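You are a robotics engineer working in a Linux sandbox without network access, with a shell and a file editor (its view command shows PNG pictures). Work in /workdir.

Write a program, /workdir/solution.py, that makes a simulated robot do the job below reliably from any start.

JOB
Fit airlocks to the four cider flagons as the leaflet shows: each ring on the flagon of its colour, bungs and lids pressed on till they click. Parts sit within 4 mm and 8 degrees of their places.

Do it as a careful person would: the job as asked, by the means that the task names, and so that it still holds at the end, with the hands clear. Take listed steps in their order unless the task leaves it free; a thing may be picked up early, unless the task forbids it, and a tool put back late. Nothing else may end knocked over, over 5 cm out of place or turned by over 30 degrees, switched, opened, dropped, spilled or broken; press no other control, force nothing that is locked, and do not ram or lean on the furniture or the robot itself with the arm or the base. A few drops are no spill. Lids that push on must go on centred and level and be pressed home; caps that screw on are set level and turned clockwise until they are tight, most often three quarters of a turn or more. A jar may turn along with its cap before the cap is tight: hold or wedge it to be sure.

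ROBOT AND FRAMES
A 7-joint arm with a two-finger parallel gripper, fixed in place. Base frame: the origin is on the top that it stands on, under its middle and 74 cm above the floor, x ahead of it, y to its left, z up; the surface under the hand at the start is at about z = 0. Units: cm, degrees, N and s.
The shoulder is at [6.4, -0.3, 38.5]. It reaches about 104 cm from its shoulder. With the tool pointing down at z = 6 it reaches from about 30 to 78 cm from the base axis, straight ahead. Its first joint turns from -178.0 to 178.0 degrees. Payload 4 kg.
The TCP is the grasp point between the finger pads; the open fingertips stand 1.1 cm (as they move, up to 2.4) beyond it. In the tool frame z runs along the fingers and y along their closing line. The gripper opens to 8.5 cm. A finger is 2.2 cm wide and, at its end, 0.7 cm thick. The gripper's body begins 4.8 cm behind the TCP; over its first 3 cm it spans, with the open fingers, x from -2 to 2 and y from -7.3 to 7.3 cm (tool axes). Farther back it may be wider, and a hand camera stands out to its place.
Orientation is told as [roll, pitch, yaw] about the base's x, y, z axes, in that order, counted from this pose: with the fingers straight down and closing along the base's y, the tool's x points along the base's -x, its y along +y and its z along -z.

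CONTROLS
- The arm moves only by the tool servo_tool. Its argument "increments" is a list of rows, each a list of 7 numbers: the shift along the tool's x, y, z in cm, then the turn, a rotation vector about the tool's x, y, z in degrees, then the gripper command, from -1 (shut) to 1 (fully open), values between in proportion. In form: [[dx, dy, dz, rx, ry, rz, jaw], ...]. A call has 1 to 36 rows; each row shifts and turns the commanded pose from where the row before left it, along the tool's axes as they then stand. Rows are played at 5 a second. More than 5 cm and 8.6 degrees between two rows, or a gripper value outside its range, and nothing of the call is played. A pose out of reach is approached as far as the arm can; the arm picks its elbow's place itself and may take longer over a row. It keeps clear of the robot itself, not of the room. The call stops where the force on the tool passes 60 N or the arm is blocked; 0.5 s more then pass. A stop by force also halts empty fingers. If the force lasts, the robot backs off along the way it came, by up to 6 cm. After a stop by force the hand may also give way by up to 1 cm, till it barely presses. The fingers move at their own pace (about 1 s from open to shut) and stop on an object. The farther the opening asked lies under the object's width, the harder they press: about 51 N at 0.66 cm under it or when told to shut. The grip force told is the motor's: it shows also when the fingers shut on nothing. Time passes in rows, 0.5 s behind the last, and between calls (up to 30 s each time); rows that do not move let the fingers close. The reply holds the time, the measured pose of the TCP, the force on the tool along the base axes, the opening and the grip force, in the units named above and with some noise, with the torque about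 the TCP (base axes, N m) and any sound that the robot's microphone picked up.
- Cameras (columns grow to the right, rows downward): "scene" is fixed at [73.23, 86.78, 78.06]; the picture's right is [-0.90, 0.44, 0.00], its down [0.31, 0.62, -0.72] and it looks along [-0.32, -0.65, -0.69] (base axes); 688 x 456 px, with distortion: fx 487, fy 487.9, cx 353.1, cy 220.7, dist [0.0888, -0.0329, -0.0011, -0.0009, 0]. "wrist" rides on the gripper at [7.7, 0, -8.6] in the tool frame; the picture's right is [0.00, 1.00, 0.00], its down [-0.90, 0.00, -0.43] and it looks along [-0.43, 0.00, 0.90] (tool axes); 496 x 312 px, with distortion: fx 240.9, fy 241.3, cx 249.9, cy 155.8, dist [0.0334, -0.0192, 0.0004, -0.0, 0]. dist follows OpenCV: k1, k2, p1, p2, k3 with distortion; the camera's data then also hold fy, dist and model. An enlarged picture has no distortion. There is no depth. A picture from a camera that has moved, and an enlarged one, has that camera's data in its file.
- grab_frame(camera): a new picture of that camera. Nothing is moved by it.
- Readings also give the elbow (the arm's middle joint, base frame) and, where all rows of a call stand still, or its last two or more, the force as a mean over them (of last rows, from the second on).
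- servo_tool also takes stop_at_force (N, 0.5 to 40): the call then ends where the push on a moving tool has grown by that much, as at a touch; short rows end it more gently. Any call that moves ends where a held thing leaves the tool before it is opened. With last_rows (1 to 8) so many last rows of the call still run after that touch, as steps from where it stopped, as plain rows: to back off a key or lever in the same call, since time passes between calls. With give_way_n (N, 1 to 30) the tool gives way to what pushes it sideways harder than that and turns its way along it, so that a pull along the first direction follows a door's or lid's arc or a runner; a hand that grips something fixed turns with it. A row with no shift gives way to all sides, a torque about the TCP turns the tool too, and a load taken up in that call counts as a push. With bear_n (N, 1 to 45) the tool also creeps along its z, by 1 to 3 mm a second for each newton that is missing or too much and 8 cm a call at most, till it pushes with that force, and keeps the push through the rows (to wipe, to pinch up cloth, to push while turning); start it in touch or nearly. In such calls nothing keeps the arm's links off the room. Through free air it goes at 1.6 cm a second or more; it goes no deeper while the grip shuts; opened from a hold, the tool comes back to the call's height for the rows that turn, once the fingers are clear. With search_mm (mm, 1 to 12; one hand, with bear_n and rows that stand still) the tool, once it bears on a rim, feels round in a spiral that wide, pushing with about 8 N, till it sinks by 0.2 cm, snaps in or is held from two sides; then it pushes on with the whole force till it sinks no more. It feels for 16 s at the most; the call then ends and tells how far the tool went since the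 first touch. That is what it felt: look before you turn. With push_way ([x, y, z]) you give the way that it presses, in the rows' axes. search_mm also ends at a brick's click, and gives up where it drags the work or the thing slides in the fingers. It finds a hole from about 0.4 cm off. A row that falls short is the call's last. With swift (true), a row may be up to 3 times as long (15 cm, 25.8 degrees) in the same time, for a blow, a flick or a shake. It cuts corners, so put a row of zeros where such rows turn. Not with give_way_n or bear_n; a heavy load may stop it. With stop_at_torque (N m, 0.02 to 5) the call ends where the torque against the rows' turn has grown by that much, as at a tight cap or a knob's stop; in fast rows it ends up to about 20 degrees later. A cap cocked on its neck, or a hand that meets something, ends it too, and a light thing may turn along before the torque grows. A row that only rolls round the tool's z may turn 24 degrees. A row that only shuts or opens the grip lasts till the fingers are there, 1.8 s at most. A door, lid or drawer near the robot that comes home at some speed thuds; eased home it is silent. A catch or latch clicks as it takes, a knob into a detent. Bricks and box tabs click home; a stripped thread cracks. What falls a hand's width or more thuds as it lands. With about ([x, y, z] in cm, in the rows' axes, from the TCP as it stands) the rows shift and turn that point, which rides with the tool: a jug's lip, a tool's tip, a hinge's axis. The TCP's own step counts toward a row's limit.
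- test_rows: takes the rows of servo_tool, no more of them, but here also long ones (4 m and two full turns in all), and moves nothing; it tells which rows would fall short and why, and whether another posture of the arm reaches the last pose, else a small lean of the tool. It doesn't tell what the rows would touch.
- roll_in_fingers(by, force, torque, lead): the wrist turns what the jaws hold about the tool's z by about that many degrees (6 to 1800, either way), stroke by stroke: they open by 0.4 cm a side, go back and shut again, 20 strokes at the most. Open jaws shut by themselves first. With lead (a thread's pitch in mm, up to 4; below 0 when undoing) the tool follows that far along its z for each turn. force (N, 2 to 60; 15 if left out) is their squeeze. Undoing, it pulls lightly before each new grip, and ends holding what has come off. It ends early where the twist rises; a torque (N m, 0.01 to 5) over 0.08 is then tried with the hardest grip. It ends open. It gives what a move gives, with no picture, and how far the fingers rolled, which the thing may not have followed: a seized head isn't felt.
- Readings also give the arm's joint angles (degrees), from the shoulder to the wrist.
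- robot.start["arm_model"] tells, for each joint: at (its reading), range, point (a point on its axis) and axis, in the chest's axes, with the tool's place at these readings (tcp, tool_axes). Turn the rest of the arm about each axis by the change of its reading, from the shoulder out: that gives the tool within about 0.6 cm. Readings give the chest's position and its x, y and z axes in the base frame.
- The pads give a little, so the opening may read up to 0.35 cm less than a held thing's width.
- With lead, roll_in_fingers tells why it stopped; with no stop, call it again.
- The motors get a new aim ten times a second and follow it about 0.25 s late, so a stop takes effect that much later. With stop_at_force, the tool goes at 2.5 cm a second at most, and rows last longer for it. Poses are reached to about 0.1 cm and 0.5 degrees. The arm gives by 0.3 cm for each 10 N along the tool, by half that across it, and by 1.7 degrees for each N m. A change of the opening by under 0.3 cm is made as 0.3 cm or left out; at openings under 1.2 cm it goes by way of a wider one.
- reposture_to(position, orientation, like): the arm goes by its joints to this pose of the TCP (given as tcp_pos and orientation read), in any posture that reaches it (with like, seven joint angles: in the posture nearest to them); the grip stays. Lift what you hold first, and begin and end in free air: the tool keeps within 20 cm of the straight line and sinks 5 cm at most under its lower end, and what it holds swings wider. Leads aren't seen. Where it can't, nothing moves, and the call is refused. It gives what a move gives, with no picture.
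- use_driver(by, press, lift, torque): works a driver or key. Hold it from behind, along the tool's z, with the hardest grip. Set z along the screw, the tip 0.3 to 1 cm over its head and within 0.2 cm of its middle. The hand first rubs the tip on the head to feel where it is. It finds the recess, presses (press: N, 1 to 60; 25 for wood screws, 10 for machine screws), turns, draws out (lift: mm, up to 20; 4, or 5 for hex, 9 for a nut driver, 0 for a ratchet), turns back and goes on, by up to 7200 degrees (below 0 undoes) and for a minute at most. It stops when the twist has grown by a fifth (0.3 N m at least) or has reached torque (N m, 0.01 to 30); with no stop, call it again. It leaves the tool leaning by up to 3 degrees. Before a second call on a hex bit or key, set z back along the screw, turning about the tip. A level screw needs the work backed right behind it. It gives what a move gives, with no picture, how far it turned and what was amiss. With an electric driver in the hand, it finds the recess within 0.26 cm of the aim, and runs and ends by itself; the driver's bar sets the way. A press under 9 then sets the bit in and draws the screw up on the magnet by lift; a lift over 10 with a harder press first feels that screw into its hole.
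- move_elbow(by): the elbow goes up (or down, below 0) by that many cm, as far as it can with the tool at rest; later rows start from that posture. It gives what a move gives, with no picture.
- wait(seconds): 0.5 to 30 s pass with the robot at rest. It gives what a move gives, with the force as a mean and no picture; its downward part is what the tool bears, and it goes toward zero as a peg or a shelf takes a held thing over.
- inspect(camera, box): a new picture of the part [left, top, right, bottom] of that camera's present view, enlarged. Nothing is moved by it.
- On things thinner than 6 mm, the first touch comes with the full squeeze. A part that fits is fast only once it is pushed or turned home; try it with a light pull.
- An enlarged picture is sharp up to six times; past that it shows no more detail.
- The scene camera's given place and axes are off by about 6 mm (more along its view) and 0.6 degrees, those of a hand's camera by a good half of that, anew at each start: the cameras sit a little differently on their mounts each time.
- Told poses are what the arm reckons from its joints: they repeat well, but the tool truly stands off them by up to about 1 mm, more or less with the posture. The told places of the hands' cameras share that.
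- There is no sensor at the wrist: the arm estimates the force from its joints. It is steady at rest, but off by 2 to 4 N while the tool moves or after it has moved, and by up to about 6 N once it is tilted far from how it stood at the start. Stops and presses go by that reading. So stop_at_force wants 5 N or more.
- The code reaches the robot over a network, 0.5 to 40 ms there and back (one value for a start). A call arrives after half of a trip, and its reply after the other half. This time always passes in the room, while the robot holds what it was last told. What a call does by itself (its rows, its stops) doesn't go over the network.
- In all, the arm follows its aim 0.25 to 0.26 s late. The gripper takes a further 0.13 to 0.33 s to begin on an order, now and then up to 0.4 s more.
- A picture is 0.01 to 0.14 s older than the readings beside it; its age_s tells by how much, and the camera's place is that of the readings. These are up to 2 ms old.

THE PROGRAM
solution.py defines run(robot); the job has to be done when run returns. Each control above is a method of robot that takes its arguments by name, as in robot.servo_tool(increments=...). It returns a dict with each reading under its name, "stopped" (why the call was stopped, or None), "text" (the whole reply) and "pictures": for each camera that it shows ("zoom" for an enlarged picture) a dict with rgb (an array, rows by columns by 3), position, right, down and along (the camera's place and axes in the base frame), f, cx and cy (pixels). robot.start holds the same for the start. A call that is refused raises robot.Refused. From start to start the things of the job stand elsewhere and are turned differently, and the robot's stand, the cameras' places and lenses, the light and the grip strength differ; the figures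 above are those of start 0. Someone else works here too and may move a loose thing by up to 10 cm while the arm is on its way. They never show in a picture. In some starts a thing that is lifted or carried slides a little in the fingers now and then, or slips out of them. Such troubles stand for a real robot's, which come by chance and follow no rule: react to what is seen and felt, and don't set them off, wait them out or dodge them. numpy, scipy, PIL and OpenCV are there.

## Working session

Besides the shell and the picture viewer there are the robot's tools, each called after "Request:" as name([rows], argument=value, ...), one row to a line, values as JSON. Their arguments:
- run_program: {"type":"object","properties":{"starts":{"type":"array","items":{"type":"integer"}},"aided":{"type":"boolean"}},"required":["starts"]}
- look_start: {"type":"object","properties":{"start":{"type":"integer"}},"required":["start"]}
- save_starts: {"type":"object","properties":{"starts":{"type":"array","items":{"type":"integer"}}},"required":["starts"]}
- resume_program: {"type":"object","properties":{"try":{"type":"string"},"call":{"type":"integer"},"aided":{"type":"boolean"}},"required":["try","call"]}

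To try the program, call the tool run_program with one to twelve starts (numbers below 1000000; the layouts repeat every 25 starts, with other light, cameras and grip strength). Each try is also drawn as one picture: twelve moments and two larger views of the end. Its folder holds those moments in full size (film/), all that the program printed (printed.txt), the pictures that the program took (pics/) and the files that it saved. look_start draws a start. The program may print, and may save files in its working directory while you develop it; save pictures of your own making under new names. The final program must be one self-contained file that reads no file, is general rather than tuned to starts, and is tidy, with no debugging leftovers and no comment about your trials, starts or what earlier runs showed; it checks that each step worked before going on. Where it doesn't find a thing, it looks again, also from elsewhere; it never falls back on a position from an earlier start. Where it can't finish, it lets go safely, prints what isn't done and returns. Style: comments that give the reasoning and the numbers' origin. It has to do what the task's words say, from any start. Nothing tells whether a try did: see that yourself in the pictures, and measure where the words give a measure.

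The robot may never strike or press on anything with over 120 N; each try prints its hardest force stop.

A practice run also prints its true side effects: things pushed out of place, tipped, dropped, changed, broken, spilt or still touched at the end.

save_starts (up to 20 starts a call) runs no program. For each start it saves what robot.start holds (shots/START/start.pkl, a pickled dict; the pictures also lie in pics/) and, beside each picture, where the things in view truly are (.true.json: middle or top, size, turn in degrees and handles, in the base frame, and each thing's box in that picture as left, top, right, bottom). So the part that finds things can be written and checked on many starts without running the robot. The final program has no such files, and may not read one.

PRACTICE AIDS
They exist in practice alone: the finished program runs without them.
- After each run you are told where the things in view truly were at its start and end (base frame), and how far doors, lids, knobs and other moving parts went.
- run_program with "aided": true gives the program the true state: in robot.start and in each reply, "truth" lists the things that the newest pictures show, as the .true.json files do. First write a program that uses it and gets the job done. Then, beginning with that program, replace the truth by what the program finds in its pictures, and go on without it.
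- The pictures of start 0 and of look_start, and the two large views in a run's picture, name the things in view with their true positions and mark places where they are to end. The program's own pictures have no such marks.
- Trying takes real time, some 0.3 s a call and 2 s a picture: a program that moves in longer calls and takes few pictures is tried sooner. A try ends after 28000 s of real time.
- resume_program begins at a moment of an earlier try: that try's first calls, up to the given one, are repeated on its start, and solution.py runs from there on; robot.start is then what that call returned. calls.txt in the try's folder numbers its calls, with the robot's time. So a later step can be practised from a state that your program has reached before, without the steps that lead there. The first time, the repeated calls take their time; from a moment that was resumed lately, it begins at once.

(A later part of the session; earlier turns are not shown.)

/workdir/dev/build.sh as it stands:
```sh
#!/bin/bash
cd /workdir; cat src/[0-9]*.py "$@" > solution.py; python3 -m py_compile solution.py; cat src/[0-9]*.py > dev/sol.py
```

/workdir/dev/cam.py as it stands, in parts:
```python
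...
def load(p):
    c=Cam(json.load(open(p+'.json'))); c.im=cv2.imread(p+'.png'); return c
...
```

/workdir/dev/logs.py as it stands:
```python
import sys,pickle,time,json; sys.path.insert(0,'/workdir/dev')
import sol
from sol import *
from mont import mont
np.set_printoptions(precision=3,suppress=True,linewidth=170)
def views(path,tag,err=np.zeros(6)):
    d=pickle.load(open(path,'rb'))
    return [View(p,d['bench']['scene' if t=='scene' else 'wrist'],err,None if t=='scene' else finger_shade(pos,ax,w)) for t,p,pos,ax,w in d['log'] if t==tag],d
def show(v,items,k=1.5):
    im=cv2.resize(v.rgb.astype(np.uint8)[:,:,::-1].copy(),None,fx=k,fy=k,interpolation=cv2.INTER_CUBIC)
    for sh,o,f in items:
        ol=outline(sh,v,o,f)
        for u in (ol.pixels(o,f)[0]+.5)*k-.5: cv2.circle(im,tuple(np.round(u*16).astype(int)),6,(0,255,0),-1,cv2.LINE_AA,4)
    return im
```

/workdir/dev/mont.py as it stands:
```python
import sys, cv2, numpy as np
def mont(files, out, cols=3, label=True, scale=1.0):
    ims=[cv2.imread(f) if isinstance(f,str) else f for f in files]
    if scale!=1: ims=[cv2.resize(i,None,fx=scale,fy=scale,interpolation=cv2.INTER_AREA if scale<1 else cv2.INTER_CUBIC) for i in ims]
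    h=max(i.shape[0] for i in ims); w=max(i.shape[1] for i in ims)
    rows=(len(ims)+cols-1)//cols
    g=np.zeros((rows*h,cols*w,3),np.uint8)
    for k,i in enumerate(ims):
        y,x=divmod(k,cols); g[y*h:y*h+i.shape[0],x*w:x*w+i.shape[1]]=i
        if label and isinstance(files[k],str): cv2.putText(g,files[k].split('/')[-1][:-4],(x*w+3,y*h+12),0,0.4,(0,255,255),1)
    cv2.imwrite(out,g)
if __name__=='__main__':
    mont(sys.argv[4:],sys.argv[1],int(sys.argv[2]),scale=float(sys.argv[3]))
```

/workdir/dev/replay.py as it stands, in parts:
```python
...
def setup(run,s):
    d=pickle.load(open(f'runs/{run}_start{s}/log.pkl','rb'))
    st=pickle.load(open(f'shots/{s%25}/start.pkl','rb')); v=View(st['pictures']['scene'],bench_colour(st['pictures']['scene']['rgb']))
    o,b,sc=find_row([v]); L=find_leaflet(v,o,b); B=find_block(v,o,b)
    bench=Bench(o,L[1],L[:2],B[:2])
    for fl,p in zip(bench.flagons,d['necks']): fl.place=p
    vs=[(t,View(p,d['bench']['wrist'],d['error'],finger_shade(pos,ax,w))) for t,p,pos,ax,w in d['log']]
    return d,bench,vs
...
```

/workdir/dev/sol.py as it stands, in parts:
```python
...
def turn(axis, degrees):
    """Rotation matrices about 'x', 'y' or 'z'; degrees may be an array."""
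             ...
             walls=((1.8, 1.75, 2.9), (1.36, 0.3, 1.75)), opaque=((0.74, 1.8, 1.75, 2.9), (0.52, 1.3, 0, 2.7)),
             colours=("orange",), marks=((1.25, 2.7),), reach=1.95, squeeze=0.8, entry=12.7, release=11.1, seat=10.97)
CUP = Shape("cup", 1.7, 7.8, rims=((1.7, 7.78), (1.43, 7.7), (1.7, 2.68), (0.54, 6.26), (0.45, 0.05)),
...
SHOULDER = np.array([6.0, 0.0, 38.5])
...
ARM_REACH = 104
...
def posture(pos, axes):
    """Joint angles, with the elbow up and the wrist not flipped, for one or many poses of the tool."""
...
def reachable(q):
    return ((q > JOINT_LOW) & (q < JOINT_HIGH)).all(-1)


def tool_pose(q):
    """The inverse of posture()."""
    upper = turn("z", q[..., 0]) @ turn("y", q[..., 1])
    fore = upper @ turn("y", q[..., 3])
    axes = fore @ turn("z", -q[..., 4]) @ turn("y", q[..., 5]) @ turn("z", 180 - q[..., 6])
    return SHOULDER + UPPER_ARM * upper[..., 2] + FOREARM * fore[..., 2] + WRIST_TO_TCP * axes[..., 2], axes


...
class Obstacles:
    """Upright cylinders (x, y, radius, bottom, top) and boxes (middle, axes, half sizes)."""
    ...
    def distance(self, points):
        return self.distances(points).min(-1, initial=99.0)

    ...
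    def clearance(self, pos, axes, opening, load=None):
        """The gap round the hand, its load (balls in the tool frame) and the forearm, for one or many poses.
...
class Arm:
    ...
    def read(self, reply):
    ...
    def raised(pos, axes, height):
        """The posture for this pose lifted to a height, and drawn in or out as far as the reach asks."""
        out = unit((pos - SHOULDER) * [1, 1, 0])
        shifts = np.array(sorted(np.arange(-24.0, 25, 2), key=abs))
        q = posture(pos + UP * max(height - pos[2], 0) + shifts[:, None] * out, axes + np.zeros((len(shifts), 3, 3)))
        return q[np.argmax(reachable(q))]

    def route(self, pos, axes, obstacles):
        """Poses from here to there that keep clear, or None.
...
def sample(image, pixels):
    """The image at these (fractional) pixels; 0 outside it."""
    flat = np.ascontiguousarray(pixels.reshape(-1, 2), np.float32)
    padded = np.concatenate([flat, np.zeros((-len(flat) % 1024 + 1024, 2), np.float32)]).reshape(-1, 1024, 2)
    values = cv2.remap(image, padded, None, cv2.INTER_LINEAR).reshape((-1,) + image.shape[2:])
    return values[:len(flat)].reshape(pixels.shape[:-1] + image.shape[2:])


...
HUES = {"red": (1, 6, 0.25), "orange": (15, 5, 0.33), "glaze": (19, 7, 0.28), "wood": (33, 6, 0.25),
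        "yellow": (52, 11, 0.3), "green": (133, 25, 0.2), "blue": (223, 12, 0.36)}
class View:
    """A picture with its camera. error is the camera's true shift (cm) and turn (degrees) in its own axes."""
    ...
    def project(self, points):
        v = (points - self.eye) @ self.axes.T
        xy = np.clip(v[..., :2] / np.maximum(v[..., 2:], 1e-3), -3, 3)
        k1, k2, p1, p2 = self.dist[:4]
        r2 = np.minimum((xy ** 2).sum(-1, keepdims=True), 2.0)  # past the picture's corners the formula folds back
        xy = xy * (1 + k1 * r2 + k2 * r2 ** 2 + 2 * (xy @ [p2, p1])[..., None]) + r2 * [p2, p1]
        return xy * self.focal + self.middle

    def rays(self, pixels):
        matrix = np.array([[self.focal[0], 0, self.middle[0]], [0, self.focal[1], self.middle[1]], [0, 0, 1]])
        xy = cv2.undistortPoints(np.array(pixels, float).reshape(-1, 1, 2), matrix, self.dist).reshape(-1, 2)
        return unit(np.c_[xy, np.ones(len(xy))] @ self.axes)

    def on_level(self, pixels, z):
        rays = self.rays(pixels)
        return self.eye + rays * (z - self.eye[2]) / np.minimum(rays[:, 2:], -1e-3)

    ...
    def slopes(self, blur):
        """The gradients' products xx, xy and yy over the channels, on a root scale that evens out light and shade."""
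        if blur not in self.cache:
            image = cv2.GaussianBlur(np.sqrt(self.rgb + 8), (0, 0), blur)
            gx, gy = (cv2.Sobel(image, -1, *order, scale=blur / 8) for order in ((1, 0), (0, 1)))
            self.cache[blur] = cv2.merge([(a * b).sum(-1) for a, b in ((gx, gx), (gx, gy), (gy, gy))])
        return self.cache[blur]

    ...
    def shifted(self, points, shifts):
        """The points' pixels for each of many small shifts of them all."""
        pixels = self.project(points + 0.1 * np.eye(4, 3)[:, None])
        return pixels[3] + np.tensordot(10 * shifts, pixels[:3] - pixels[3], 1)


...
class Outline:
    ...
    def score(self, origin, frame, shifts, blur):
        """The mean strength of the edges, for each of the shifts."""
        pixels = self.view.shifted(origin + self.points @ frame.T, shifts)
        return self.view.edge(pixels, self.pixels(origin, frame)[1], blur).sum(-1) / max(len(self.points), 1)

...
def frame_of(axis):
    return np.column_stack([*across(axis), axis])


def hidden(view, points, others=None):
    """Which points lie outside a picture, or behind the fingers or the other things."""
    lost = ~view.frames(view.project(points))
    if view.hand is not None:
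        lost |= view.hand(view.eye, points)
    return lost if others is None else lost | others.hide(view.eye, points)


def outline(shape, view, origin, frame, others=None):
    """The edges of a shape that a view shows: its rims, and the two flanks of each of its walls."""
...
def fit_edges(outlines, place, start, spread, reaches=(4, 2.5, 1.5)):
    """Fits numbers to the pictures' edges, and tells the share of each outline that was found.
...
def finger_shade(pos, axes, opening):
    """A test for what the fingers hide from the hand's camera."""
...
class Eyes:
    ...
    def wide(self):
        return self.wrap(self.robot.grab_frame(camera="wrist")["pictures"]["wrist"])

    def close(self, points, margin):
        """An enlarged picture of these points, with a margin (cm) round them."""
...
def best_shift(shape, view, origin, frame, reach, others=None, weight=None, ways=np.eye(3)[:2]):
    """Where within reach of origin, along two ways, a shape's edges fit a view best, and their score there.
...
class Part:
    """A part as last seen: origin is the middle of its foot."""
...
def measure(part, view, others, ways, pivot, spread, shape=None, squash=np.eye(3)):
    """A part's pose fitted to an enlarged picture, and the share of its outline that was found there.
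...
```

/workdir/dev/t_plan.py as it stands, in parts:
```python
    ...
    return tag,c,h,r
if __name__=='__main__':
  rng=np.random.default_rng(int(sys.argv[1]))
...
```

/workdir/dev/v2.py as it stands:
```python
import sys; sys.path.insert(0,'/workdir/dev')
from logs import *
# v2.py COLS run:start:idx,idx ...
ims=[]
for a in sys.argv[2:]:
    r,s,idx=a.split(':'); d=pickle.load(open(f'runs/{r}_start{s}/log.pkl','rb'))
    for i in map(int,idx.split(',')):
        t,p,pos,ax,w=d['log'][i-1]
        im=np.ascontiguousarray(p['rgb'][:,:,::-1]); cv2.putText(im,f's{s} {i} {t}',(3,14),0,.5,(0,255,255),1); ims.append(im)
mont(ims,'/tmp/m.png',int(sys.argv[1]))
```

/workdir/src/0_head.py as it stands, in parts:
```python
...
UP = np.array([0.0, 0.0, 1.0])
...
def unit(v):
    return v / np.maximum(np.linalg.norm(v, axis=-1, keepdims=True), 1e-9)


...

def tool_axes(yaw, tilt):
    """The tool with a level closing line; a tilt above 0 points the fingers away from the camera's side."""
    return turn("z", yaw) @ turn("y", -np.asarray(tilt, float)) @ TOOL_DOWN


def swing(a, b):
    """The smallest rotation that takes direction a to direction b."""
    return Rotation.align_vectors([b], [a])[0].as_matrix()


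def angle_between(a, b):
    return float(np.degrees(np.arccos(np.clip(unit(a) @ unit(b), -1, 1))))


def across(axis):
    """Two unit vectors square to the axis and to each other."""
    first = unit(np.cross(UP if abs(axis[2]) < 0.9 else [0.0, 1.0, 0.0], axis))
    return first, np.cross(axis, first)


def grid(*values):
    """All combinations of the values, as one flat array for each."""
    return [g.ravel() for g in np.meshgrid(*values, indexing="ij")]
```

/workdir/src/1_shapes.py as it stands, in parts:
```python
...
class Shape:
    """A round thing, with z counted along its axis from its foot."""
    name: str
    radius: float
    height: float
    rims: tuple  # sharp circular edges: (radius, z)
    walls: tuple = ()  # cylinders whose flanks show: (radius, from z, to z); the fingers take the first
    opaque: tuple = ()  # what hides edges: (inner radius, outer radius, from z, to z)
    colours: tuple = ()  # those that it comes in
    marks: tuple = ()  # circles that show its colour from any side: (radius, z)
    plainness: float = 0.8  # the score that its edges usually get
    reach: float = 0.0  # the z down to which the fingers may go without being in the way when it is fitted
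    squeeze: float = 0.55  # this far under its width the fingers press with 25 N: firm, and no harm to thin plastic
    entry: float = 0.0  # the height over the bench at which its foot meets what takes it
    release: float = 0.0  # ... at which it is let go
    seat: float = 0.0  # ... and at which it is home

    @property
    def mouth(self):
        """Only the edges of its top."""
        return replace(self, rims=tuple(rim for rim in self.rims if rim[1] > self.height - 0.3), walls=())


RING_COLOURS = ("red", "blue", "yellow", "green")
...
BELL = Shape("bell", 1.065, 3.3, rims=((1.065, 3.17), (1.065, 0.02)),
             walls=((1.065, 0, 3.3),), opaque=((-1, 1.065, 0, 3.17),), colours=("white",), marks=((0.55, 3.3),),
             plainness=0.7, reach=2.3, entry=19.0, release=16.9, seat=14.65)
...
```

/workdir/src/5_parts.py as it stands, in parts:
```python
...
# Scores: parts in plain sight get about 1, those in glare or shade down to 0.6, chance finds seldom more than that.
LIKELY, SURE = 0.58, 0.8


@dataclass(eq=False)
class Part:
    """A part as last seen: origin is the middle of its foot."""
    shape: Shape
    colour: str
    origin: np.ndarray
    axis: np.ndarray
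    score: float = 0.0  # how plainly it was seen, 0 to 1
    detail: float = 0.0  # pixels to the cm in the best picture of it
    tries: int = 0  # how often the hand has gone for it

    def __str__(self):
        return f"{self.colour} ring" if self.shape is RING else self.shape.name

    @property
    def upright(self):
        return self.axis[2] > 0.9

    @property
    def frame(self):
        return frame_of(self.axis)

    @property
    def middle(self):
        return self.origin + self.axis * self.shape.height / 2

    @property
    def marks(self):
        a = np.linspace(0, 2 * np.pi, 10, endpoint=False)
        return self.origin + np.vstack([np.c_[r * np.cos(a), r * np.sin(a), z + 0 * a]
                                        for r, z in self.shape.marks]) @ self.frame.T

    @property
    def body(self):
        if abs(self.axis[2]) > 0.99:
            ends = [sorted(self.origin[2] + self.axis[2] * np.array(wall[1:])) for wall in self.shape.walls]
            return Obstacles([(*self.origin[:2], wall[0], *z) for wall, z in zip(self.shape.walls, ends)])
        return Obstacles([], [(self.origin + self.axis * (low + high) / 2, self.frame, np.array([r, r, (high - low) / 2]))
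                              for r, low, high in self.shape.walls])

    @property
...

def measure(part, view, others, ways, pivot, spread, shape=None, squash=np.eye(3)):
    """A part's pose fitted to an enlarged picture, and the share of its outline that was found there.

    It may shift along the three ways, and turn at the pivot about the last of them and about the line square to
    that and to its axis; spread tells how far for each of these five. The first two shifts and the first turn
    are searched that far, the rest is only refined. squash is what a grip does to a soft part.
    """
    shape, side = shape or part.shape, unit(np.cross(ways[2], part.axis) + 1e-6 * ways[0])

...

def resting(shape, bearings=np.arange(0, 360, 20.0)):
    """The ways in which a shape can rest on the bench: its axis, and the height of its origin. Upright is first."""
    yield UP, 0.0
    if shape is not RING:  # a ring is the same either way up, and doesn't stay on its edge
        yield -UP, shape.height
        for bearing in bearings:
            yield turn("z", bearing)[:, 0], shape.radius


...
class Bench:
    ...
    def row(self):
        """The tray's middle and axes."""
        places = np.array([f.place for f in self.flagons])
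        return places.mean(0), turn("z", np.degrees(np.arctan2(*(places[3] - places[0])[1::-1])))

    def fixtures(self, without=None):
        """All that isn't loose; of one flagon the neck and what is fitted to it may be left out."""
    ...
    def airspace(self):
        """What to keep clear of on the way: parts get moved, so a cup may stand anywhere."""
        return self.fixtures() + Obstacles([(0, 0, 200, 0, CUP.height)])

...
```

```bash
cd /workdir && grep -n -B5 "met something" runs/011_start11/dev.txt | cut -c1-170 | head -14; grep -n -B3 "less room" runs/011_start*/dev.txt | cut -c6-200 | head -10; sed -n '/^\[394|/,/^\[6/p' runs/011_start8/dev.txt | grep -v search | cut -c1-170 | head; grep -n "can't get at" -B3 runs/011_start8/dev.txt | cut -c1-170 | head -5; tail -3 runs/011_start10/dev.txt | cut -c1-200
```

```text
1-[78|14] survey [-0.18  0.05  0.46 -0.17 -0.18  0.17] [('green', [31.0, -8.6]), ('yellow', [37.6, -2.0]), ('blue', [44.3, 4.7]), ('red', [50.9, 11.4])] [4, 4, 4, 4, 4] [
2-[78|14] plan red ring [ 23.39 -36.96   0.  ] [0. 0. 1.] 0.99 0.87
3-[100|16] hover red ring [ 23.39 -37.04   0.  ] [-0.04 -0.1   0.  ] [-0.  0.  1.] 0.91 [ 0.13  0.   -0.99]
4-[107|16] grip stopped in row 8: the force on the tool changed by as much as was aske [0.01 0.01 0.51] 7.45 0.6 [-0.4 -0.8  2.7]
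5:[111|17] TROUBLE the fingers met something by the red ring [ 23.22 -37.19  12.22] []
011_start8/dev.txt-8-[147|20] fitted yellow ring [ 0.14 -0.03  0.01] [-0.  0.  1.] 0.92
011_start8/dev.txt-9-[147|20] plan blue ring [19.46 -3.45 -0.  ] [0. 0. 1.] 1.02 4.59
011_start8/dev.txt-10-[155|22] hover blue ring [19.28 -3.37 -0.  ] [-0.04 -0.08  0.  ] [ 0. -0.  1.] 0.89 [-0.38  0.   -0.92]
011_start8/dev.txt:11:[155|22] TROUBLE there is less room round the blue ring than it seemed [23.82 -4.65 12.31] []

011_start8/dev.txt-43-[306|41] TROUBLE the fingers can't get at the red ring [67.89  7.52 13.23] []
011_start8/dev.txt-44-[306|41] plan red ring [68.74  8.8  -0.  ] [0. 0. 1.] 1.01 6.6
011_start8/dev.txt-45-[315|43] hover red ring [68.64  8.7  -0.  ] [ 0.06 -0.02  0.  ] [-0.  0.  1.] 0.93 [ 0.26  0.   -0.97]
011_start8/dev.txt:46:[315|43] TROUBLE there is less room round the red ring than it seemed [67.2   6.25 12.35] []

[394|61] held red ring [-0.04  0.16 -0.05] 0.15 0.97 5.4
[394|61] DROP red ring from [14.0, 0.0, 16.0] [('ring', [14.1, 0.3, 11.0], 0)]
[399|61] TROUBLE the part has left the fingers [61.36 21.68 15.83] []
40-[293|39] fitted blue ring [0.07 0.01 0.08] [ 0.   -0.01  1.  ] 0.94
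41-[293|39] plan red ring [68.62  8.77 -0.  ] [0. 0. 1.] 0.95 inf
42-[293|39] detour red ring 3 inf
43:[306|41] TROUBLE the fingers can't get at the red ring [67.89  7.52 13.23] []
--
[1911|277] press 0 [ 0.07  0.07 -0.08] 14.7 1 top 19.5 None
[1915|278] fitted lid [-0.04  0.02 -0.09] [-0. -0.  1.] 0.95
[1918|278] real 1649.04 cpu 194.43 [1, 1, 5, 5]
```

```bash
cd /workdir && cp -r src dev/src_010 && python3 - <<'EOF'
import re,glob,collections,numpy as np
S=collections.defaultdict(list)
for f in glob.glob('runs/010_start*/dev.txt')+glob.glob('runs/011_start*/dev.txt'):
    for l in open(f):
        m=re.match(r'\S+ hover (?:\w+ )?(ring|bung|cup|bell|lid) \[(.*?)\] \[(.*?)\] \[(.*?)\] (\S+)',l)
        if m: S[m[1],float(m[4].split()[2])>.9].append(float(m[5]))
for k,v in sorted(S.items()):
    v=np.array(v); v=v[v>.45]; print(k,len(v),np.sort(v)[:6],np.percentile(v,[10,50]))
EOF
python3 - <<'EOF'
import re
p='/workdir/src/1_shapes.py'; s=open(p).read()
s=s.replace('''    opaque: tuple = ()  # what hides edges: (inner radius, outer radius, from z, to z)
''','''    opaque: tuple = ()  # what hides edges: (inner radius, outer radius, from z, to z)
    details: tuple = ()  # rims that show only from near, and that tell its two ends apart
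    tilts: tuple = (0, 90, 180)  # the angles from upright at which it can rest on the bench
''')
s=s.replace('''    @property
    def mouth(self):''','''    @property
    def detailed(self):
        return replace(self, rims=self.rims + self.details)

    @property
    def mouth(self):''')
open(p,'w').write(s)
EOF
cat > dev/t_fit.py <<'EOF'
import sys; sys.path.insert(0,'/workdir/dev')
from logs import *
def get(r,s,i,C={}):
    if (r,s) not in C: C[r,s]=pickle.load(open(f'runs/{r}_start{s}/log.pkl','rb'))
    d=C[r,s]; t,p,pos,ax,w=d['log'][i-1]
    return View(p,d['bench']['wrist'],d['error'],finger_shade(pos,ax,w))
def profile(v,part,curves):
    "edge strength along the visible side of circles (r,z)"
    out=[]
    for r,z in curves:
        sh=replace(part.shape,rims=((r,z),),walls=())
        o=outline(sh,v,part.origin,part.frame)
        out.append(o.score(part.origin,part.frame,np.zeros((1,3)),1.0)[0] if len(o.points)>10 else 0)
    return np.array(out)
if __name__=='__main__':
    ims=[]
    for s,i in ((3,179),(3,182),(9,171),(12,137),(12,142),(30,194)):
        v=get('011',s,i); c=v.on_level(v.size/2,1.2)[0]; best=(0,None)
        sh=replace(BELL,rims=((1.065,3.15),(1.065,.05),(.92,3.3),(1.065,3.0),(.8,0.)),opaque=((-1,1.065,0.01,3.17),(-1,.92,0.01,3.3)))
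        T=[]
        for b in range(0,360,6):
            ax=turn('z',b)[:,0]; o=np.r_[c[:2],1.065]-ax*1.65
            o,sc=best_shift(sh,v,o,frame_of(ax),1.2); T.append((sc,b,o,ax))
        T.sort(key=lambda t:-t[0]); R=[]
        for sc,b,o,ax in T[:1]+[t for t in T if t[3]@T[0][3]<-.9][:1]:
            p=Part(sh,'white',o,ax); R.append(measure(p,v,None,np.eye(3),p.middle,(.2,.2,.1,3,.5)))
        R.sort(key=lambda r:-r[1]); p=R[0][0]; print(s,i,[round(r[1],2) for r in R],p.middle)
        zs=np.arange(2.8,3.25,.025); pr=profile(v,p,[(1.065,z) for z in zs]); print('  z',[(round(z,2),round(a,2)) for z,a,b,c in zip(zs[1:],pr[1:],pr,pr[2:]) if a>b and a>c])
        for z in (0,3.3):
            rs=np.arange(.6,1.1,.02); pr=profile(v,p,[(r,z) for r in rs]); print('  r',z,[(round(r,2),round(a,2)) for r,a,b,c in zip(rs[1:],pr[1:],pr,pr[2:]) if a>b and a>c and a>.15])
        ims.append(show(v,[(sh,p.origin,p.frame)],1))
    mont(ims,'/tmp/m.png',3)
EOF
dev/build.sh dev/hooks.py; python3 dev/t_fit.py 2>&1 | sed 's/np.float[0-9]*//g'
```

```text
('bell', False) 1 [0.82] [0.82 0.82]
('bell', True) 52 [0.88 0.88 0.93 0.94 0.96 0.96] [0.961 0.98 ]
('bung', False) 3 [0.81 0.86 0.89] [0.82 0.86]
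('bung', True) 57 [0.73 0.74 0.81 0.88 0.89 0.89] [0.896 0.96 ]
('cup', False) 26 [0.57 0.58 0.59 0.65 0.65 0.65] [0.62  0.725]
('cup', True) 47 [0.65 0.74 0.75 0.78 0.8  0.8 ] [0.8  0.87]
('lid', False) 1 [0.7] [0.7 0.7]
('lid', True) 53 [0.73 0.75 0.76 0.76 0.76 0.79] [0.792 0.92 ]
('ring', True) 79 [0.71 0.8  0.8  0.8  0.81 0.81] [0.81 0.93]
3 179 [0.78, 0.53] [65.86  29.202  1.259]
  z [((2.82), (0.24)), ((2.95), (0.76)), ((3.0), (0.76)), ((3.15), (0.87))]
  r 0 [((0.86), (0.74)), ((0.98), (0.7))]
  r 3.3 [((0.92), (0.85))]
3 182 [0.84, 0.59] [59.452  8.567  1.243]
  z [((2.82), (0.11)), ((2.95), (0.65)), ((3.0), (0.62)), ((3.15), (0.41))]
  r 0 [((0.84), (0.87)), ((0.92), (0.87)), ((1.0), (0.87))]
  r 3.3 [((0.82), (0.87))]
9 171 [0.62, 0.6] [22.276 20.356  1.112]
  z [((2.82), (0.22)), ((2.95), (0.22)), ((3.0), (0.22)), ((3.22), (0.58))]
  r 0 [((0.98), (0.84))]
  r 3.3 [((0.9), (0.68))]
12 137 [0.81, 0.57] [ 40.416 -18.511   1.323]
  z [((2.82), (0.0)), ((2.95), (0.65)), ((3.0), (0.59)), ((3.15), (0.58))]
  r 0 [((0.7), (0.91)), ((0.74), (0.91))]
  r 3.3 [((0.7), (0.86)), ((0.8), (0.86)), ((0.86), (0.85))]
12 142 [0.89, 0.46] [ 44.636 -13.164   1.214]
  z [((2.85), (0.18)), ((2.95), (0.68)), ((3.0), (0.78)), ((3.15), (0.66))]
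  r 0 [((1.0), (0.89))]
  r 3.3 [((0.9), (0.72))]
30 194 [0.75, 0.58] [58.78  23.782  1.126]
  z [((2.82), (0.11)), ((2.95), (0.54)), ((3.0), (0.54)), ((3.15), (0.22))]
  r 0 [((0.96), (0.9))]
  r 3.3 [((0.82), (0.7)), ((0.9), (0.7))]
```

View /tmp/m.png

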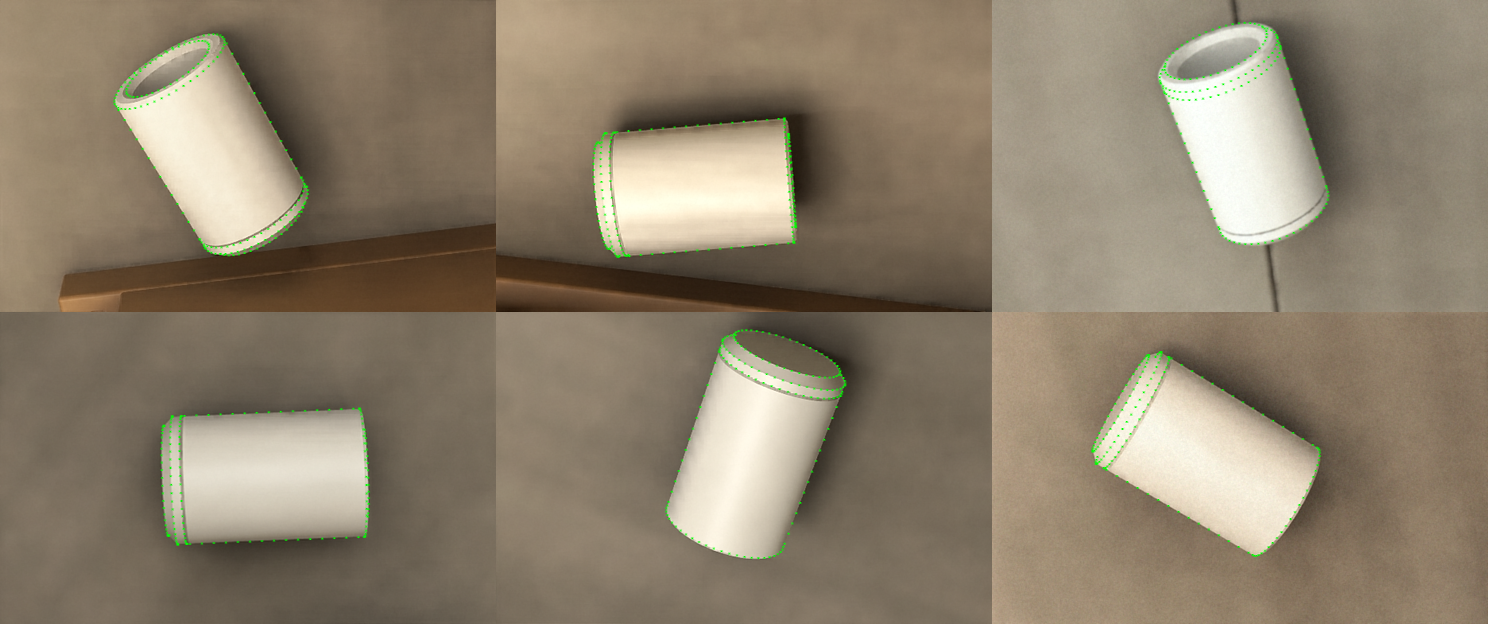

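```bash
cd /workdir && cat > src/1_shapes.py <<'EOF'
# ---------------------------------------------------------------------------------------------------------
# The things. All measures come from pictures of the hand's camera, taken from several sides.
# ---------------------------------------------------------------------------------------------------------

@dataclass(frozen=True, eq=False)
class Shape:
    """A round thing, with z counted along its axis from its foot."""
    name: str
    radius: float
    height: float
    rims: tuple  # sharp circular edges: (radius, z)
    walls: tuple = ()  # cylinders whose flanks show: (radius, from z, to z); the fingers take the first
    opaque: tuple = ()  # what hides edges: (inner radius, outer radius, from z, to z)
    colours: tuple = ()  # those that it comes in
    marks: tuple = ()  # circles that show its colour from any side: (radius, z)
    badge: tuple = ()  # circles through a pattern by its top, where the outline doesn't tell top from foot
    plainness: float = 0.8  # the score that its edges usually get
    tilts: tuple = (0, 90, 180)  # the angles from upright at which it can rest on the bench
    reach: float = 0.0  # the z down to which the fingers may go without being in the way when it is fitted
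    squeeze: float = 0.55  # this far under its width the fingers press with 25 N: firm, and no harm to thin plastic
    entry: float = 0.0  # the height over the bench at which its foot meets what takes it
    release: float = 0.0  # ... at which it is let go
    seat: float = 0.0  # ... and at which it is home

    @property
    def mouth(self):
        """Only the edges of its top."""
        return replace(self, rims=tuple(rim for rim in self.rims if rim[1] > self.height - 0.3), walls=())


RING_COLOURS = ("red", "blue", "yellow", "green")
RING = Shape("ring", 2.7, 1.2, rims=((2.7, 1.15), (2.7, 0.04), (2.06, 1.05), (2.06, 0.16)),
             walls=((2.7, 0, 1.2),), opaque=((2.06, 2.7, 0, 1.2),), colours=RING_COLOURS, marks=((2.4, 0.9),),
             tilts=(0, 90),  # it is the same either way up
             reach=0.25, entry=12.7, release=10.45, seat=10.45)
BUNG = Shape("bung", 1.8, 2.9, rims=((1.8, 2.87), (1.8, 1.76), (0.73, 2.9), (0.52, 2.7), (1.27, 0.05)),
             walls=((1.8, 1.75, 2.9), (1.36, 0.3, 1.75)), opaque=((0.74, 1.8, 1.75, 2.9), (0.52, 1.3, 0, 2.7)),
             colours=("orange",), marks=((1.25, 2.7), (0.9, 0.9)),
             tilts=(0, 71, 180),  # on its side it rests on its collar and its plug
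             reach=1.95, squeeze=0.8, entry=12.7, release=11.1, seat=10.97)
CUP = Shape("cup", 1.7, 7.8, rims=((1.7, 7.78), (1.43, 7.7), (1.7, 2.68), (0.54, 6.26), (0.45, 0.05)),
            walls=((1.7, 2.7, 7.8), (0.5, 0.1, 2.7)),
            opaque=((-1, 1.7, 2.7, 3.0), (1.43, 1.7, 2.7, 7.7), (-1, 0.47, 0.05, 6.2)),
            colours=("clear",), marks=((0.1, 1.3), (1.2, 3.5), (1.2, 5.3), (1.2, 7.2)), plainness=0.65,
            reach=4.6, entry=13.87, release=11.2, seat=11.2)
BELL = Shape("bell", 1.065, 3.3, rims=((1.065, 3.17), (1.065, 0.02)),
             walls=((1.065, 0, 3.3),), opaque=((-1, 1.065, 0, 3.17),), colours=("white",), marks=((0.55, 3.3),),
             badge=((1.065, 2.92), (1.065, 2.975), (1.065, 3.03)),  # a dark seam
             plainness=0.7, reach=2.3, entry=19.0, release=16.9, seat=14.65)
LID = Shape("lid", 2.055, 1.3, rims=((1.93, 1.3), (2.055, 1.18), (2.055, 0.06)),
            walls=((2.055, 0, 1.3),), opaque=((-1, 2.055, 0, 1.18), (-1, 1.93, 0, 1.3)),
            colours=("dark",), marks=((1.5, 0.9),),
            badge=((0.82, 1.3), (0.9, 1.3), (0.98, 1.3)),  # six light dots
            reach=0.25, entry=19.0, release=18.4, seat=18.25)
PARTS = (RING, BUNG, CUP, BELL, LID)  # in the leaflet's order

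NECK_TOP = 12.7
NECK = Shape("neck", 1.9, NECK_TOP, rims=((1.88, NECK_TOP), (1.55, NECK_TOP), (1.39, NECK_TOP - 0.17)),
             opaque=((1.5, 1.88, 10, NECK_TOP - 0.1),))
FLAGON_RADIUS, FLAGON_PITCH = 4.3, 9.5
BAND = (3.9, 7.65)  # a circle just inside the coloured band: its radius and height
TRAY = np.array([19.7, 5.25, 3.65])  # half its length, half its width, and its height
TRAY_FOOT = np.array([19.7, 5.6, 1.1])
BLOCK_TOP = 3.05
BLOCK = [(x, y, BLOCK_TOP) for x, y in ((-5.95, -5.95), (5.95, -5.95), (5.95, 5.95), (-5.95, 5.95))]
LEAFLET = [(-21, 0, 0.1), (21, 0, 0.1), (21, -15.1, 26.3), (-21, -15.1, 26.3)]  # it faces +y and leans back by 30


EOF
python3 - <<'EOF'
p='/workdir/src/1_shapes.py'; s=open(p).read()
s=s.replace('marks=((1.25, 2.7), (0.9, 0.9)),','marks=((1.25, 2.7),),')
open(p,'w').write(s)
p='/workdir/src/0_head.py'; s=open(p).read()
s=s.replace('''def grid(*values):''','''def circles(rings, count):
    """Points on level circles (radius, z) round the z axis, count on each."""
    a = np.linspace(0, 2 * np.pi, count, endpoint=False)
    return np.vstack([np.c_[radius * np.cos(a), radius * np.sin(a), np.full(count, z)] for radius, z in rings])


def grid(*values):''')
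open(p,'w').write(s)
EOF
python3 - <<'EOF'
p='/workdir/src/5_parts.py'; s=open(p).read()
a=s.index('@dataclass(eq=False)\nclass Part:'); b=s.index('def measure(')
s=s[:a]+'''@dataclass(eq=False)
class Part:
    """A part as last seen: origin is the middle of its foot."""
    shape: Shape
    colour: str
    origin: np.ndarray
    axis: np.ndarray
    score: float = 0.0  # how plainly it was seen, 0 to 1
    detail: float = 0.0  # pixels to the cm in the best picture of it
    certain: bool = False  # whether it is beyond doubt that it is this part, and which way up it lies
    tries: int = 0  # how often the hand has gone for it
    span: float = 0.0  # its width between the fingers, in a hold

    def __str__(self):
        return f"{self.colour} ring" if self.shape is RING else self.shape.name

    @property
    def tilt(self):
        return angle_between(self.axis, UP)

    @property
    def upright(self):
        return self.axis[2] > 0.99

    @property
    def frame(self):
        return frame_of(self.axis)

    @property
    def middle(self):
        return self.origin + self.axis * self.shape.height / 2

    @property
    def ground(self):
        """The point under its middle that is level with its lowest point."""
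        ends = (*self.shape.rims, (0, 0), (0, self.shape.height))
        lowest = min(z * self.axis[2] - radius * np.hypot(*self.axis[:2]) for radius, z in ends)
        return np.r_[self.middle[:2], self.origin[2] + lowest]

    def placed(self, points):
        """Points that are told in its own frame."""
        return self.origin + points @ self.frame.T

    @property
    def marks(self):
        return self.placed(circles(self.shape.marks, 10))

    @property
    def body(self):
        """The part as an obstacle."""
        if abs(self.axis[2]) > 0.99:
            ends = [sorted(self.origin[2] + self.axis[2] * np.array(wall[1:])) for wall in self.shape.walls]
            return Obstacles([(*self.origin[:2], wall[0], *z) for wall, z in zip(self.shape.walls, ends)])
        return Obstacles([], [(self.origin + self.axis * (low + high) / 2, self.frame, np.r_[r, r, (high - low) / 2])
                              for r, low, high in self.shape.walls])

    @property
    def balls(self):
        """Balls (x, y, z, radius) that fill its walls."""
        points = circles([(r - 0.45, z) for r, low, high in self.shape.walls
                          for z in np.linspace(low + 0.45, high - 0.45, 2 + int((high - low) / 3))], 10)
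        return np.c_[self.placed(points), np.full(len(points), 0.5)]

    def moved(self, origin, axis=None):
        return replace(self, origin=origin, axis=self.axis if axis is None else axis)

    def carried(self, pos, axes):
        """A part that is told in the tool frame, in the base frame."""
        return self.moved(pos + axes @ self.origin, axes @ self.axis)

    def held(self, pos, axes):
        """The inverse of carried()."""
        return self.moved((self.origin - pos) @ axes, self.axis @ axes)

    def laid(self, ground, axis):
        """The part with that axis, resting over that point."""
        return self.moved(self.origin + ground - self.moved(self.origin, axis).ground, axis)

    def flipped(self):
        return self.moved(self.origin + self.axis * self.shape.height, -self.axis)

    def overlaps(self, other):
        """Whether the two take up the same room, so that only one of them can be there."""
        core = np.vstack([(self.marks + self.middle) / 2, self.middle])
        return other.body.distance(core).min() < 0 or np.linalg.norm(self.middle - other.middle) < 1.9

    def spill(self, view, others):
        """How much of its colour a picture shows just outside the part, where there should be none."""
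        skin = self.placed(circles([(r + 0.7, z) for r, low, high in self.shape.walls
                                    for z in (low - 0.3, (low + high) / 2, high + 0.3)], 16))
        halo = skin[cv2.convexHull(np.float32(view.project(skin)), returnPoints=False).ravel()]
        halo = halo[~hidden(view, halo, others)]
        colour = view.colour(self.colour if self.colour in HUES else "plastic")
        return sample(colour, view.project(halo)).sum() / max(len(halo), 1)

    def shows_in(self, view, others):
        """Whether a picture should show nearly all of it."""
        rim = self.middle + circles([(self.shape.radius, 0)], 8)
        return hidden(view, np.vstack([self.marks, rim]), others).mean() < 0.15

    def badge_in(self, view, others):
        """Above 0 if an enlarged picture shows the pattern by its top, below 0 if that place is seen to be plain."""
        local = circles(self.shape.badge, 60)
        points, on_top = self.placed(local), local[0, 2] == self.shape.height
        normals = self.axis if on_top else unit(local * [1, 1, 0]) @ self.frame.T
        seen = points[((unit(view.eye - points) * normals).sum(1) > 0.45) & ~hidden(view, points, others)]
        if len(seen) < 15:
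            return 0.0
        xx, _, yy = sample(view.slopes(1.0), view.project(seen)).T
        return np.log(np.percentile(np.sqrt(xx + yy), 88) / BADGE_SLOPE)

    def sought(self, view, reach, others):
        """The part, shifted over the bench by up to reach to where its edges and its colour fit a picture best."""
        marks = self.marks[~hidden(view, self.marks)] - self.origin

        def fill(origin, shifts):
            colour = sample(view.colour(self.colour), view.shifted(origin + marks, shifts))
            return 0.2 + 0.8 * colour.sum(1) / max(len(marks), 1)

        origin, score = best_shift(self.shape, view, self.origin, self.frame, reach, others, fill)
        score *= (1 - self.moved(origin).spill(view, others)) / self.shape.plainness
        return replace(self, origin=origin, score=score, detail=view.scale(self.middle))


'''+s[b:]
s=s.replace('''LIKELY, SURE = 0.58, 0.8
''','''LIKELY, SURE = 0.58, 0.8
BADGE_SLOPE = 0.3  # plain plastic shows a third of this slope or less, the seam and the dots twice as much or more
''')
a=s.index('def resting('); b=s.index('@dataclass(eq=False)\nclass Flagon')
s=s[:a]+'''def directions(tilts, step):
    """Axes at these angles from upright, about step degrees apart all round."""
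    counts = [max(round(360 * np.sin(np.radians(tilt)) / step), 1) for tilt in tilts]
    return [axis for tilt, count in zip(tilts, counts)
            for axis in turn("z", np.arange(count) * 360 / count) @ turn("y", tilt) @ UP]


def recognise(part, wide, close, others):
    """How a part lies, whichever way that is, from wide and enlarged pictures from two sides.

    Its score is then the share of its outline that the enlarged pictures show.
    """
    shape = part.shape

    def tried(ground, axis, reach):
        found = part.laid(ground, axis).sought(wide[0], reach, others)
        return replace(found, score=found.score + sum(found.sought(view, 0.4, others).score for view in wide[1:]))

    def refined(guess):
        """A part that can rest at this tilt is kept at it; any other leans on something, at a tilt of its own."""
        rests = min(abs(guess.tilt - tilt) for tilt in shape.tilts) < 1
        side = across(guess.axis)[0]
        nods = [0] if rests else [0, -7, 7]
        guess = max((tried(guess.ground, turn("z", by) @ rotation(nod * side) @ guess.axis, 0.5)
                     for by, nod in product((0, -4, 4, -8, 8), nods)), key=lambda p: p.score)

        def poses(x):
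            axis = turn("z", x[3]) @ rotation(x[4] * side) @ guess.axis
            frame = swing(guess.axis, axis) @ guess.frame
            return [(guess.laid(guess.ground + x[:3], axis).origin, frame)] * len(close)

        x, spread = np.zeros(5), (0.4, 0.4, 0.5 if part.ground[2] > 1 else 0.05, 4, 0.2 if rests else 4)
        for reaches in ((9, 6, 4), (3, 2, 2)):
            edges = [outline(shape, view, *pose, others) for view, pose in zip(close, poses(x))]
            x, shares = fit_edges(edges, poses, x, spread, reaches)
        origin, frame = poses(x)[0]
        return replace(guess, origin=origin, axis=frame[:, 2], score=np.mean(shares) - (0 if rests else 0.06))

    leaning = [tilt for tilt in range(15, max(shape.tilts), 20) if min(abs(tilt - t) for t in shape.tilts) > 5]
    guesses = []
    for tilts, count in [([tilt], 3) for tilt in shape.tilts] + [(leaning, 4)]:
        guesses += sorted((tried(part.ground, axis, 1.8) for axis in directions(tilts, 18)),
                          key=lambda p: -p.score)[:count]
    best = max(map(refined, guesses), key=lambda p: p.score)
    if shape.badge:
        best = max(best, best.flipped(), key=lambda p: sum(p.badge_in(view, others) for view in close))
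    return replace(best, detail=close[0].scale(best.middle), certain=True)


def spot(view, known, fixtures, missing=None):
    """The parts in a picture, other than the known ones: each patch of a part's colour is tried for that part.

    For a shape that is missing, poorer finds count too, and so do those on top of the tray or the block.
    """
    scale = view.focal[0] / view.eye[2]
    seeds = []
    for shape in PARTS:
        for colour in shape.colours:
            patch = cv2.GaussianBlur(view.colour(colour), (0, 0), (0.7 if shape is RING else 0.5) * shape.radius * scale)
            peaks = (patch > 0.15) & (patch >= cv2.dilate(patch, np.ones((int(2 * scale) | 1,) * 2)))
            labels, count = ndimage.label(peaks)
            seeds += [(shape, colour, np.array(p[::-1]))
                      for p in ndimage.center_of_mass(peaks, labels, range(1, count + 1))]
    found = []
    for shape, colour, pixel in seeds:
        ray = view.rays(pixel)[0]
        if ray[2] > -0.45:
            continue
        line = view.eye + ray * (np.arange(0.3, 22, 0.4)[:, None] - view.eye[2]) / ray[2]
        if any(part.body.distance(line).min() < 0.3 for part in known):
            continue
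        level = 0.0
        if hidden(view, line[2:3], fixtures)[0]:
            level = line[fixtures.distance(line) < 0, 2].max(initial=0.0) + 0.2
            if shape is not missing or not BLOCK_TOP - 0.3 < level < TRAY[2] + 0.3:
                continue
        tries = []
        for axis in directions(shape.tilts, 20):
            part = Part(shape, colour, np.zeros(3), UP).laid(level * UP, axis)
            middle = part.marks.mean(0)
            part = part.moved(part.origin + view.on_level(pixel, middle[2])[0] - middle)
            tries.append(part.sought(view, 0.9 * shape.radius, fixtures))
            tries[-1].score *= 1.0 if part.upright else 0.9  # of many tries, one fits by chance
            if tries[0].score > SURE or len(tries) > 8 and max(t.score for t in tries) < 0.13:
                break
        best = max(tries, key=lambda t: t.score)
        if abs(best.axis[2]) < 0.5 and best.score > 0.25:
            tries = [best.laid(best.ground, axis) for axis in turn("z", range(-12, 13, 4)) @ best.axis]
            best = max((t.sought(view, 0.5, fixtures) for t in tries), key=lambda t: t.score)
            best.score *= 0.9
        found.append(best)
    parts = []
    for part in sorted(found, key=lambda p: -p.score):
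        rivals = sum((p.body for p in parts), Obstacles())
        # Half of an upright part is enough to know it by; but a piece of anything fits one of the other poses.
        shown = (hidden(view, part.marks, fixtures + rivals).mean() < 0.5
                 and (part.upright or part.shape is missing or part.shows_in(view, fixtures)))
        free = fixtures.distance(part.middle) > 0 and not any(part.overlaps(p) for p in parts + known)
        enough = 0.6 * LIKELY if part.shape is missing else LIKELY
        if part.score > enough and shown and free and np.linalg.norm(part.middle - SHOULDER) < ARM_REACH:
            parts.append(part)
    return parts


'''+s[b:]
open(p,'w').write(s)
p='/workdir/src/0_head.py'; s=open(p).read()
s=s.replace('''def tool_axes(''','''def rotation(vector):
    """The rotation matrix for a rotation vector in degrees."""
    return Rotation.from_rotvec(vector, degrees=True).as_matrix()


def tool_axes(''')
open(p,'w').write(s)
EOF
dev/build.sh dev/hooks.py
cat > dev/t_rec.py <<'EOF'
import sys; sys.path.insert(0,'/workdir/dev')
from t_fit import *
from multiprocessing import Pool
cases=[(3,179,BELL),(3,182,BELL),(9,171,BELL),(12,137,BELL),(12,142,BELL),(30,194,BELL),(9,205,LID),(9,207,LID),(3,76,BUNG),(3,63,BUNG),(3,48,BUNG),(12,120,BELL)]
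def one(c):
    s,i,sh=c; v=get('011',s,i); w=get('011',s,i-1); g=v.on_level(v.size/2,1.2)[0]*[1,1,0]
    t=time.time(); p=recognise(Part(sh,sh.colours[0],g,UP),[w],[v],None)
    print(s,i,sh.name,p.middle,round(p.tilt),round(p.score,2),[round(float(q.badge_in(v,None)),2) for q in (p,p.flipped())] if sh.badge else '',round(time.time()-t,1))
    return cv2.resize(show(v,[(sh,p.origin,p.frame)],1),None,fx=.75,fy=.75,interpolation=cv2.INTER_AREA)
if __name__=='__main__':
    mont(Pool(6).map(one,cases),'/tmp/m.png',4)
EOF
nproc; OMP_NUM_THREADS=1 python3 dev/t_rec.py
```

```text
2
3 182 bell [59.434  8.555  1.224] 90 0.85 [1.51, -0.32] 5.9
12 120 bell [64.116 -3.401  1.676] 0 0.99 [0.0, 0.0] 4.4
12 142 bell [ 44.506 -13.067   1.068] 90 0.79 [-0.57, -0.65] 4.4
9 205 lid [18.231 -4.982  0.585] 0 0.95 [1.35, 0.0] 6.2
30 194 bell [58.743 23.756  1.005] 90 0.72 [0.94, -0.43] 5.2
3 48 bung [52.397 23.97   1.536] 0 1.0  5.2
12 137 bell [ 40.415 -18.568   1.122] 90 0.91 [1.5, -0.53] 5.1
3 63 bung [72.282 38.15   1.754] 71 0.89  5.5
9 171 bell [22.247 20.307  1.14 ] 90 0.84 [0.8, -0.58] 4.9
9 207 lid [21.894  3.942  0.64 ] 180 0.91 [0.0, -0.5] 6.2
3 179 bell [65.808 29.162  1.114] 90 0.82 [1.38, -0.46] 4.9
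3 76 bung [74.606 34.168  1.749] 71 0.88  6.2
```

View /tmp/m.png

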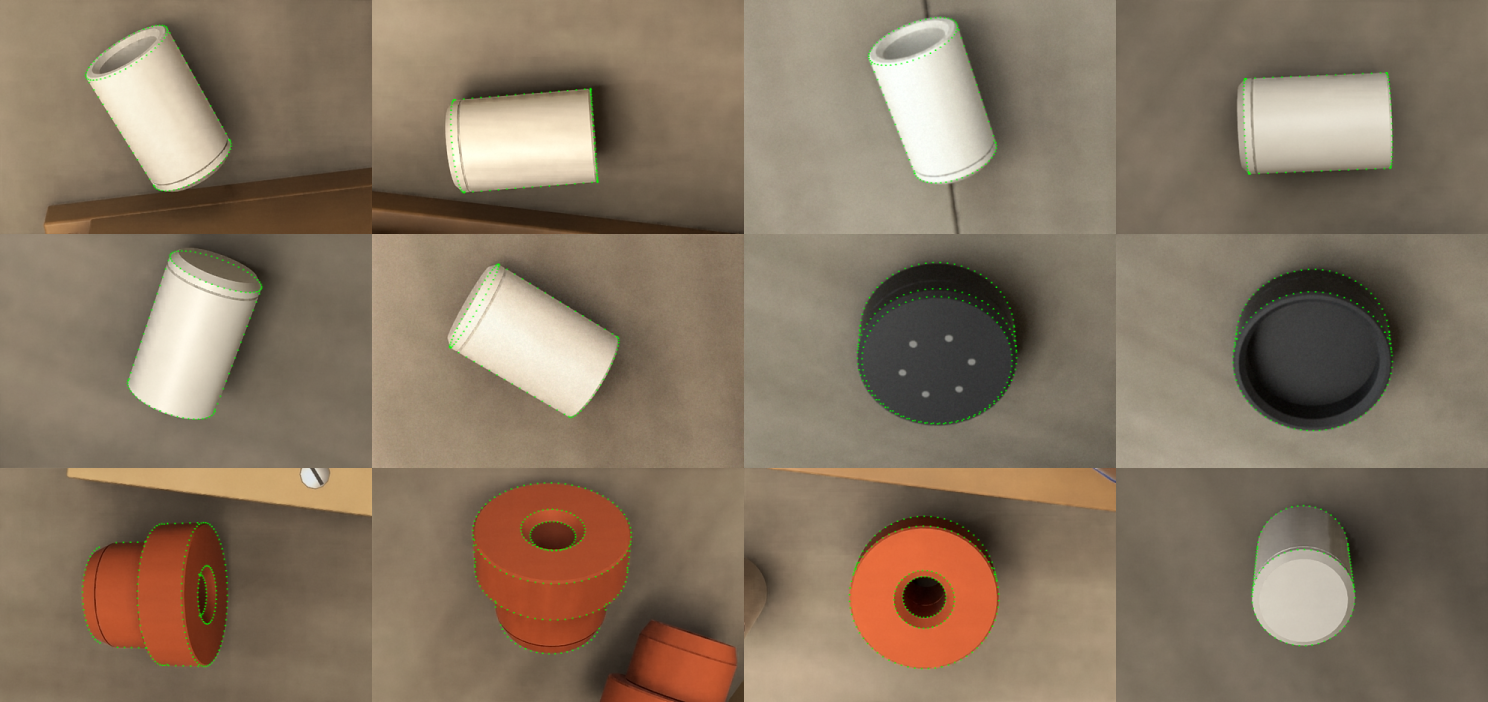

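```bash
cd /workdir && python3 - <<'EOF'
p='/workdir/src/5_parts.py'; s=open(p).read()
s=s.replace("best = max(best, best.flipped(), key=","best = max(best, refined(best.flipped()), key=")
s=s.replace("BADGE_SLOPE = 0.3  # plain plastic shows a third of this slope or less, the seam and the dots twice as much or more","BADGE_SLOPE = 0.36  # plain plastic shows about half of this slope, the seam and the dots two to four times it")
open(p,'w').write(s)
EOF
dev/build.sh dev/hooks.py
cat > /tmp/t1.py <<'EOF'
import sys; sys.path.insert(0,'/workdir/dev')
from replay import *
d,bench,vs=setup('011',6)
t,p,pos,ax,w=d['log'][288]; print(t,pos,posture(pos,ax),ax[:,2])
class A(Arm):
    def __init__(s): pass
a=A(); a.pos,a.axes,a.width,a.opening,a.load=pos,ax,6,6,None
ob=bench.airspace(); goal=np.array([61.,-4,12]); gax=tool_axes(180,0)
print(ob.clearance(pos,ax,6),a.route(goal,gax,ob) is None, (pos-bench.row[0])@bench.row[1])
for h in (22,34,46):
    q=a.raised(pos,ax,h); pp,aa=tool_pose(q); print(h,q,pp,reachable(q),ob.clearance(pp,aa,6))
import re,glob,collections
S=collections.defaultdict(list)
for f in glob.glob('runs/010_start*/dev.txt')+glob.glob('runs/011_start*/dev.txt'):
    for l in open(f):
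        m=re.match(r'\S+ fitted (?:\w+ )?(ring|bung|cup|bell|lid) \[(.*?)\] \[(.*?)\] (\S+)',l)
        if m: S[m[1]].append(float(m[4]))
for k,v in S.items(): print(k,len(v),np.sort(v)[:8],np.median(v))
# bare flagons: pictures taken after a part was fitted, tested for the NEXT part
R=collections.defaultdict(list)
for s in (0,2):
    d,bench,vs=setup('010',s)
    for tag,i,(home,seen) in d['data']:
        if tag!='fitted' or home[0]=='lid' or len(R[home[0],s])>1: continue
        k=[x.name for x in PARTS].index(home[0]); sh=PARTS[k+1]; v=vs[i-1][1]; best=0
        for z in (0,.8,1.6,2.4):
            st=Part(sh,'',home[2]*[1,1,0]+(sh.seat+z)*UP,UP); m=sh.mouth if sh is BELL else None
            a_,share=measure(st,v,None,np.eye(3),st.middle,(.7,.7,.4,.01,.01),m)
            a_,share=measure(a_,v,None,np.eye(3)[[0,2,1]],a_.middle,(.2,.2,.2,2.9,2.9),m); best=max(best,share-.04*z)
        R[home[0],s].append(round(best,2))
print('next part on top of',dict(R))
EOF
OMP_NUM_THREADS=1 python3 /tmp/t1.py
```

```text
examine [ 32.89 -69.56  18.1 ] [-63.724  66.841  -0.     36.294  13.47   67.942 -60.268] [-0.122 -0.24  -0.963]
1.4856102723364502 True [-61.09  -44.274  18.1  ]
22 [-63.724  65.123  -0.     32.915  13.054  72.903 -59.027] [ 32.89 -69.56  22.  ] True 1.4856102723364413
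34 [-63.572  59.053  -0.     24.245  12.507  87.315 -55.877] [ 32.169 -67.695  34.   ] True 3.30021445600214
46 [-63.055  47.978  -0.     25.119  12.684  97.382 -54.148] [ 30.005 -62.098  46.   ] True 8.74402700699918
ring 52 [0.76 0.76 0.77 0.79 0.79 0.8  0.81 0.81] 0.88
bung 94 [0.69 0.88 0.88 0.9  0.9  0.9  0.91 0.91] 0.95
cup 45 [0.6  0.81 0.82 0.83 0.85 0.85 0.86 0.86] 0.9
bell 37 [0.88 0.9  0.9  0.9  0.91 0.92 0.93 0.94] 0.98
lid 70 [0.77 0.79 0.8  0.8  0.82 0.83 0.83 0.84] 0.93
next part on top of {('ring', 0): [0.42, 0.39], ('bung', 0): [0.29, 0.34], ('cup', 0): [0.42, 0.47], ('bell', 0): [0.39, 0.38], ('ring', 2): [0.57, 0.28], ('bung', 2): [0.3, 0.3], ('cup', 2): [0.45, 0.49], ('bell', 2): [0.23, 0.31]}
```

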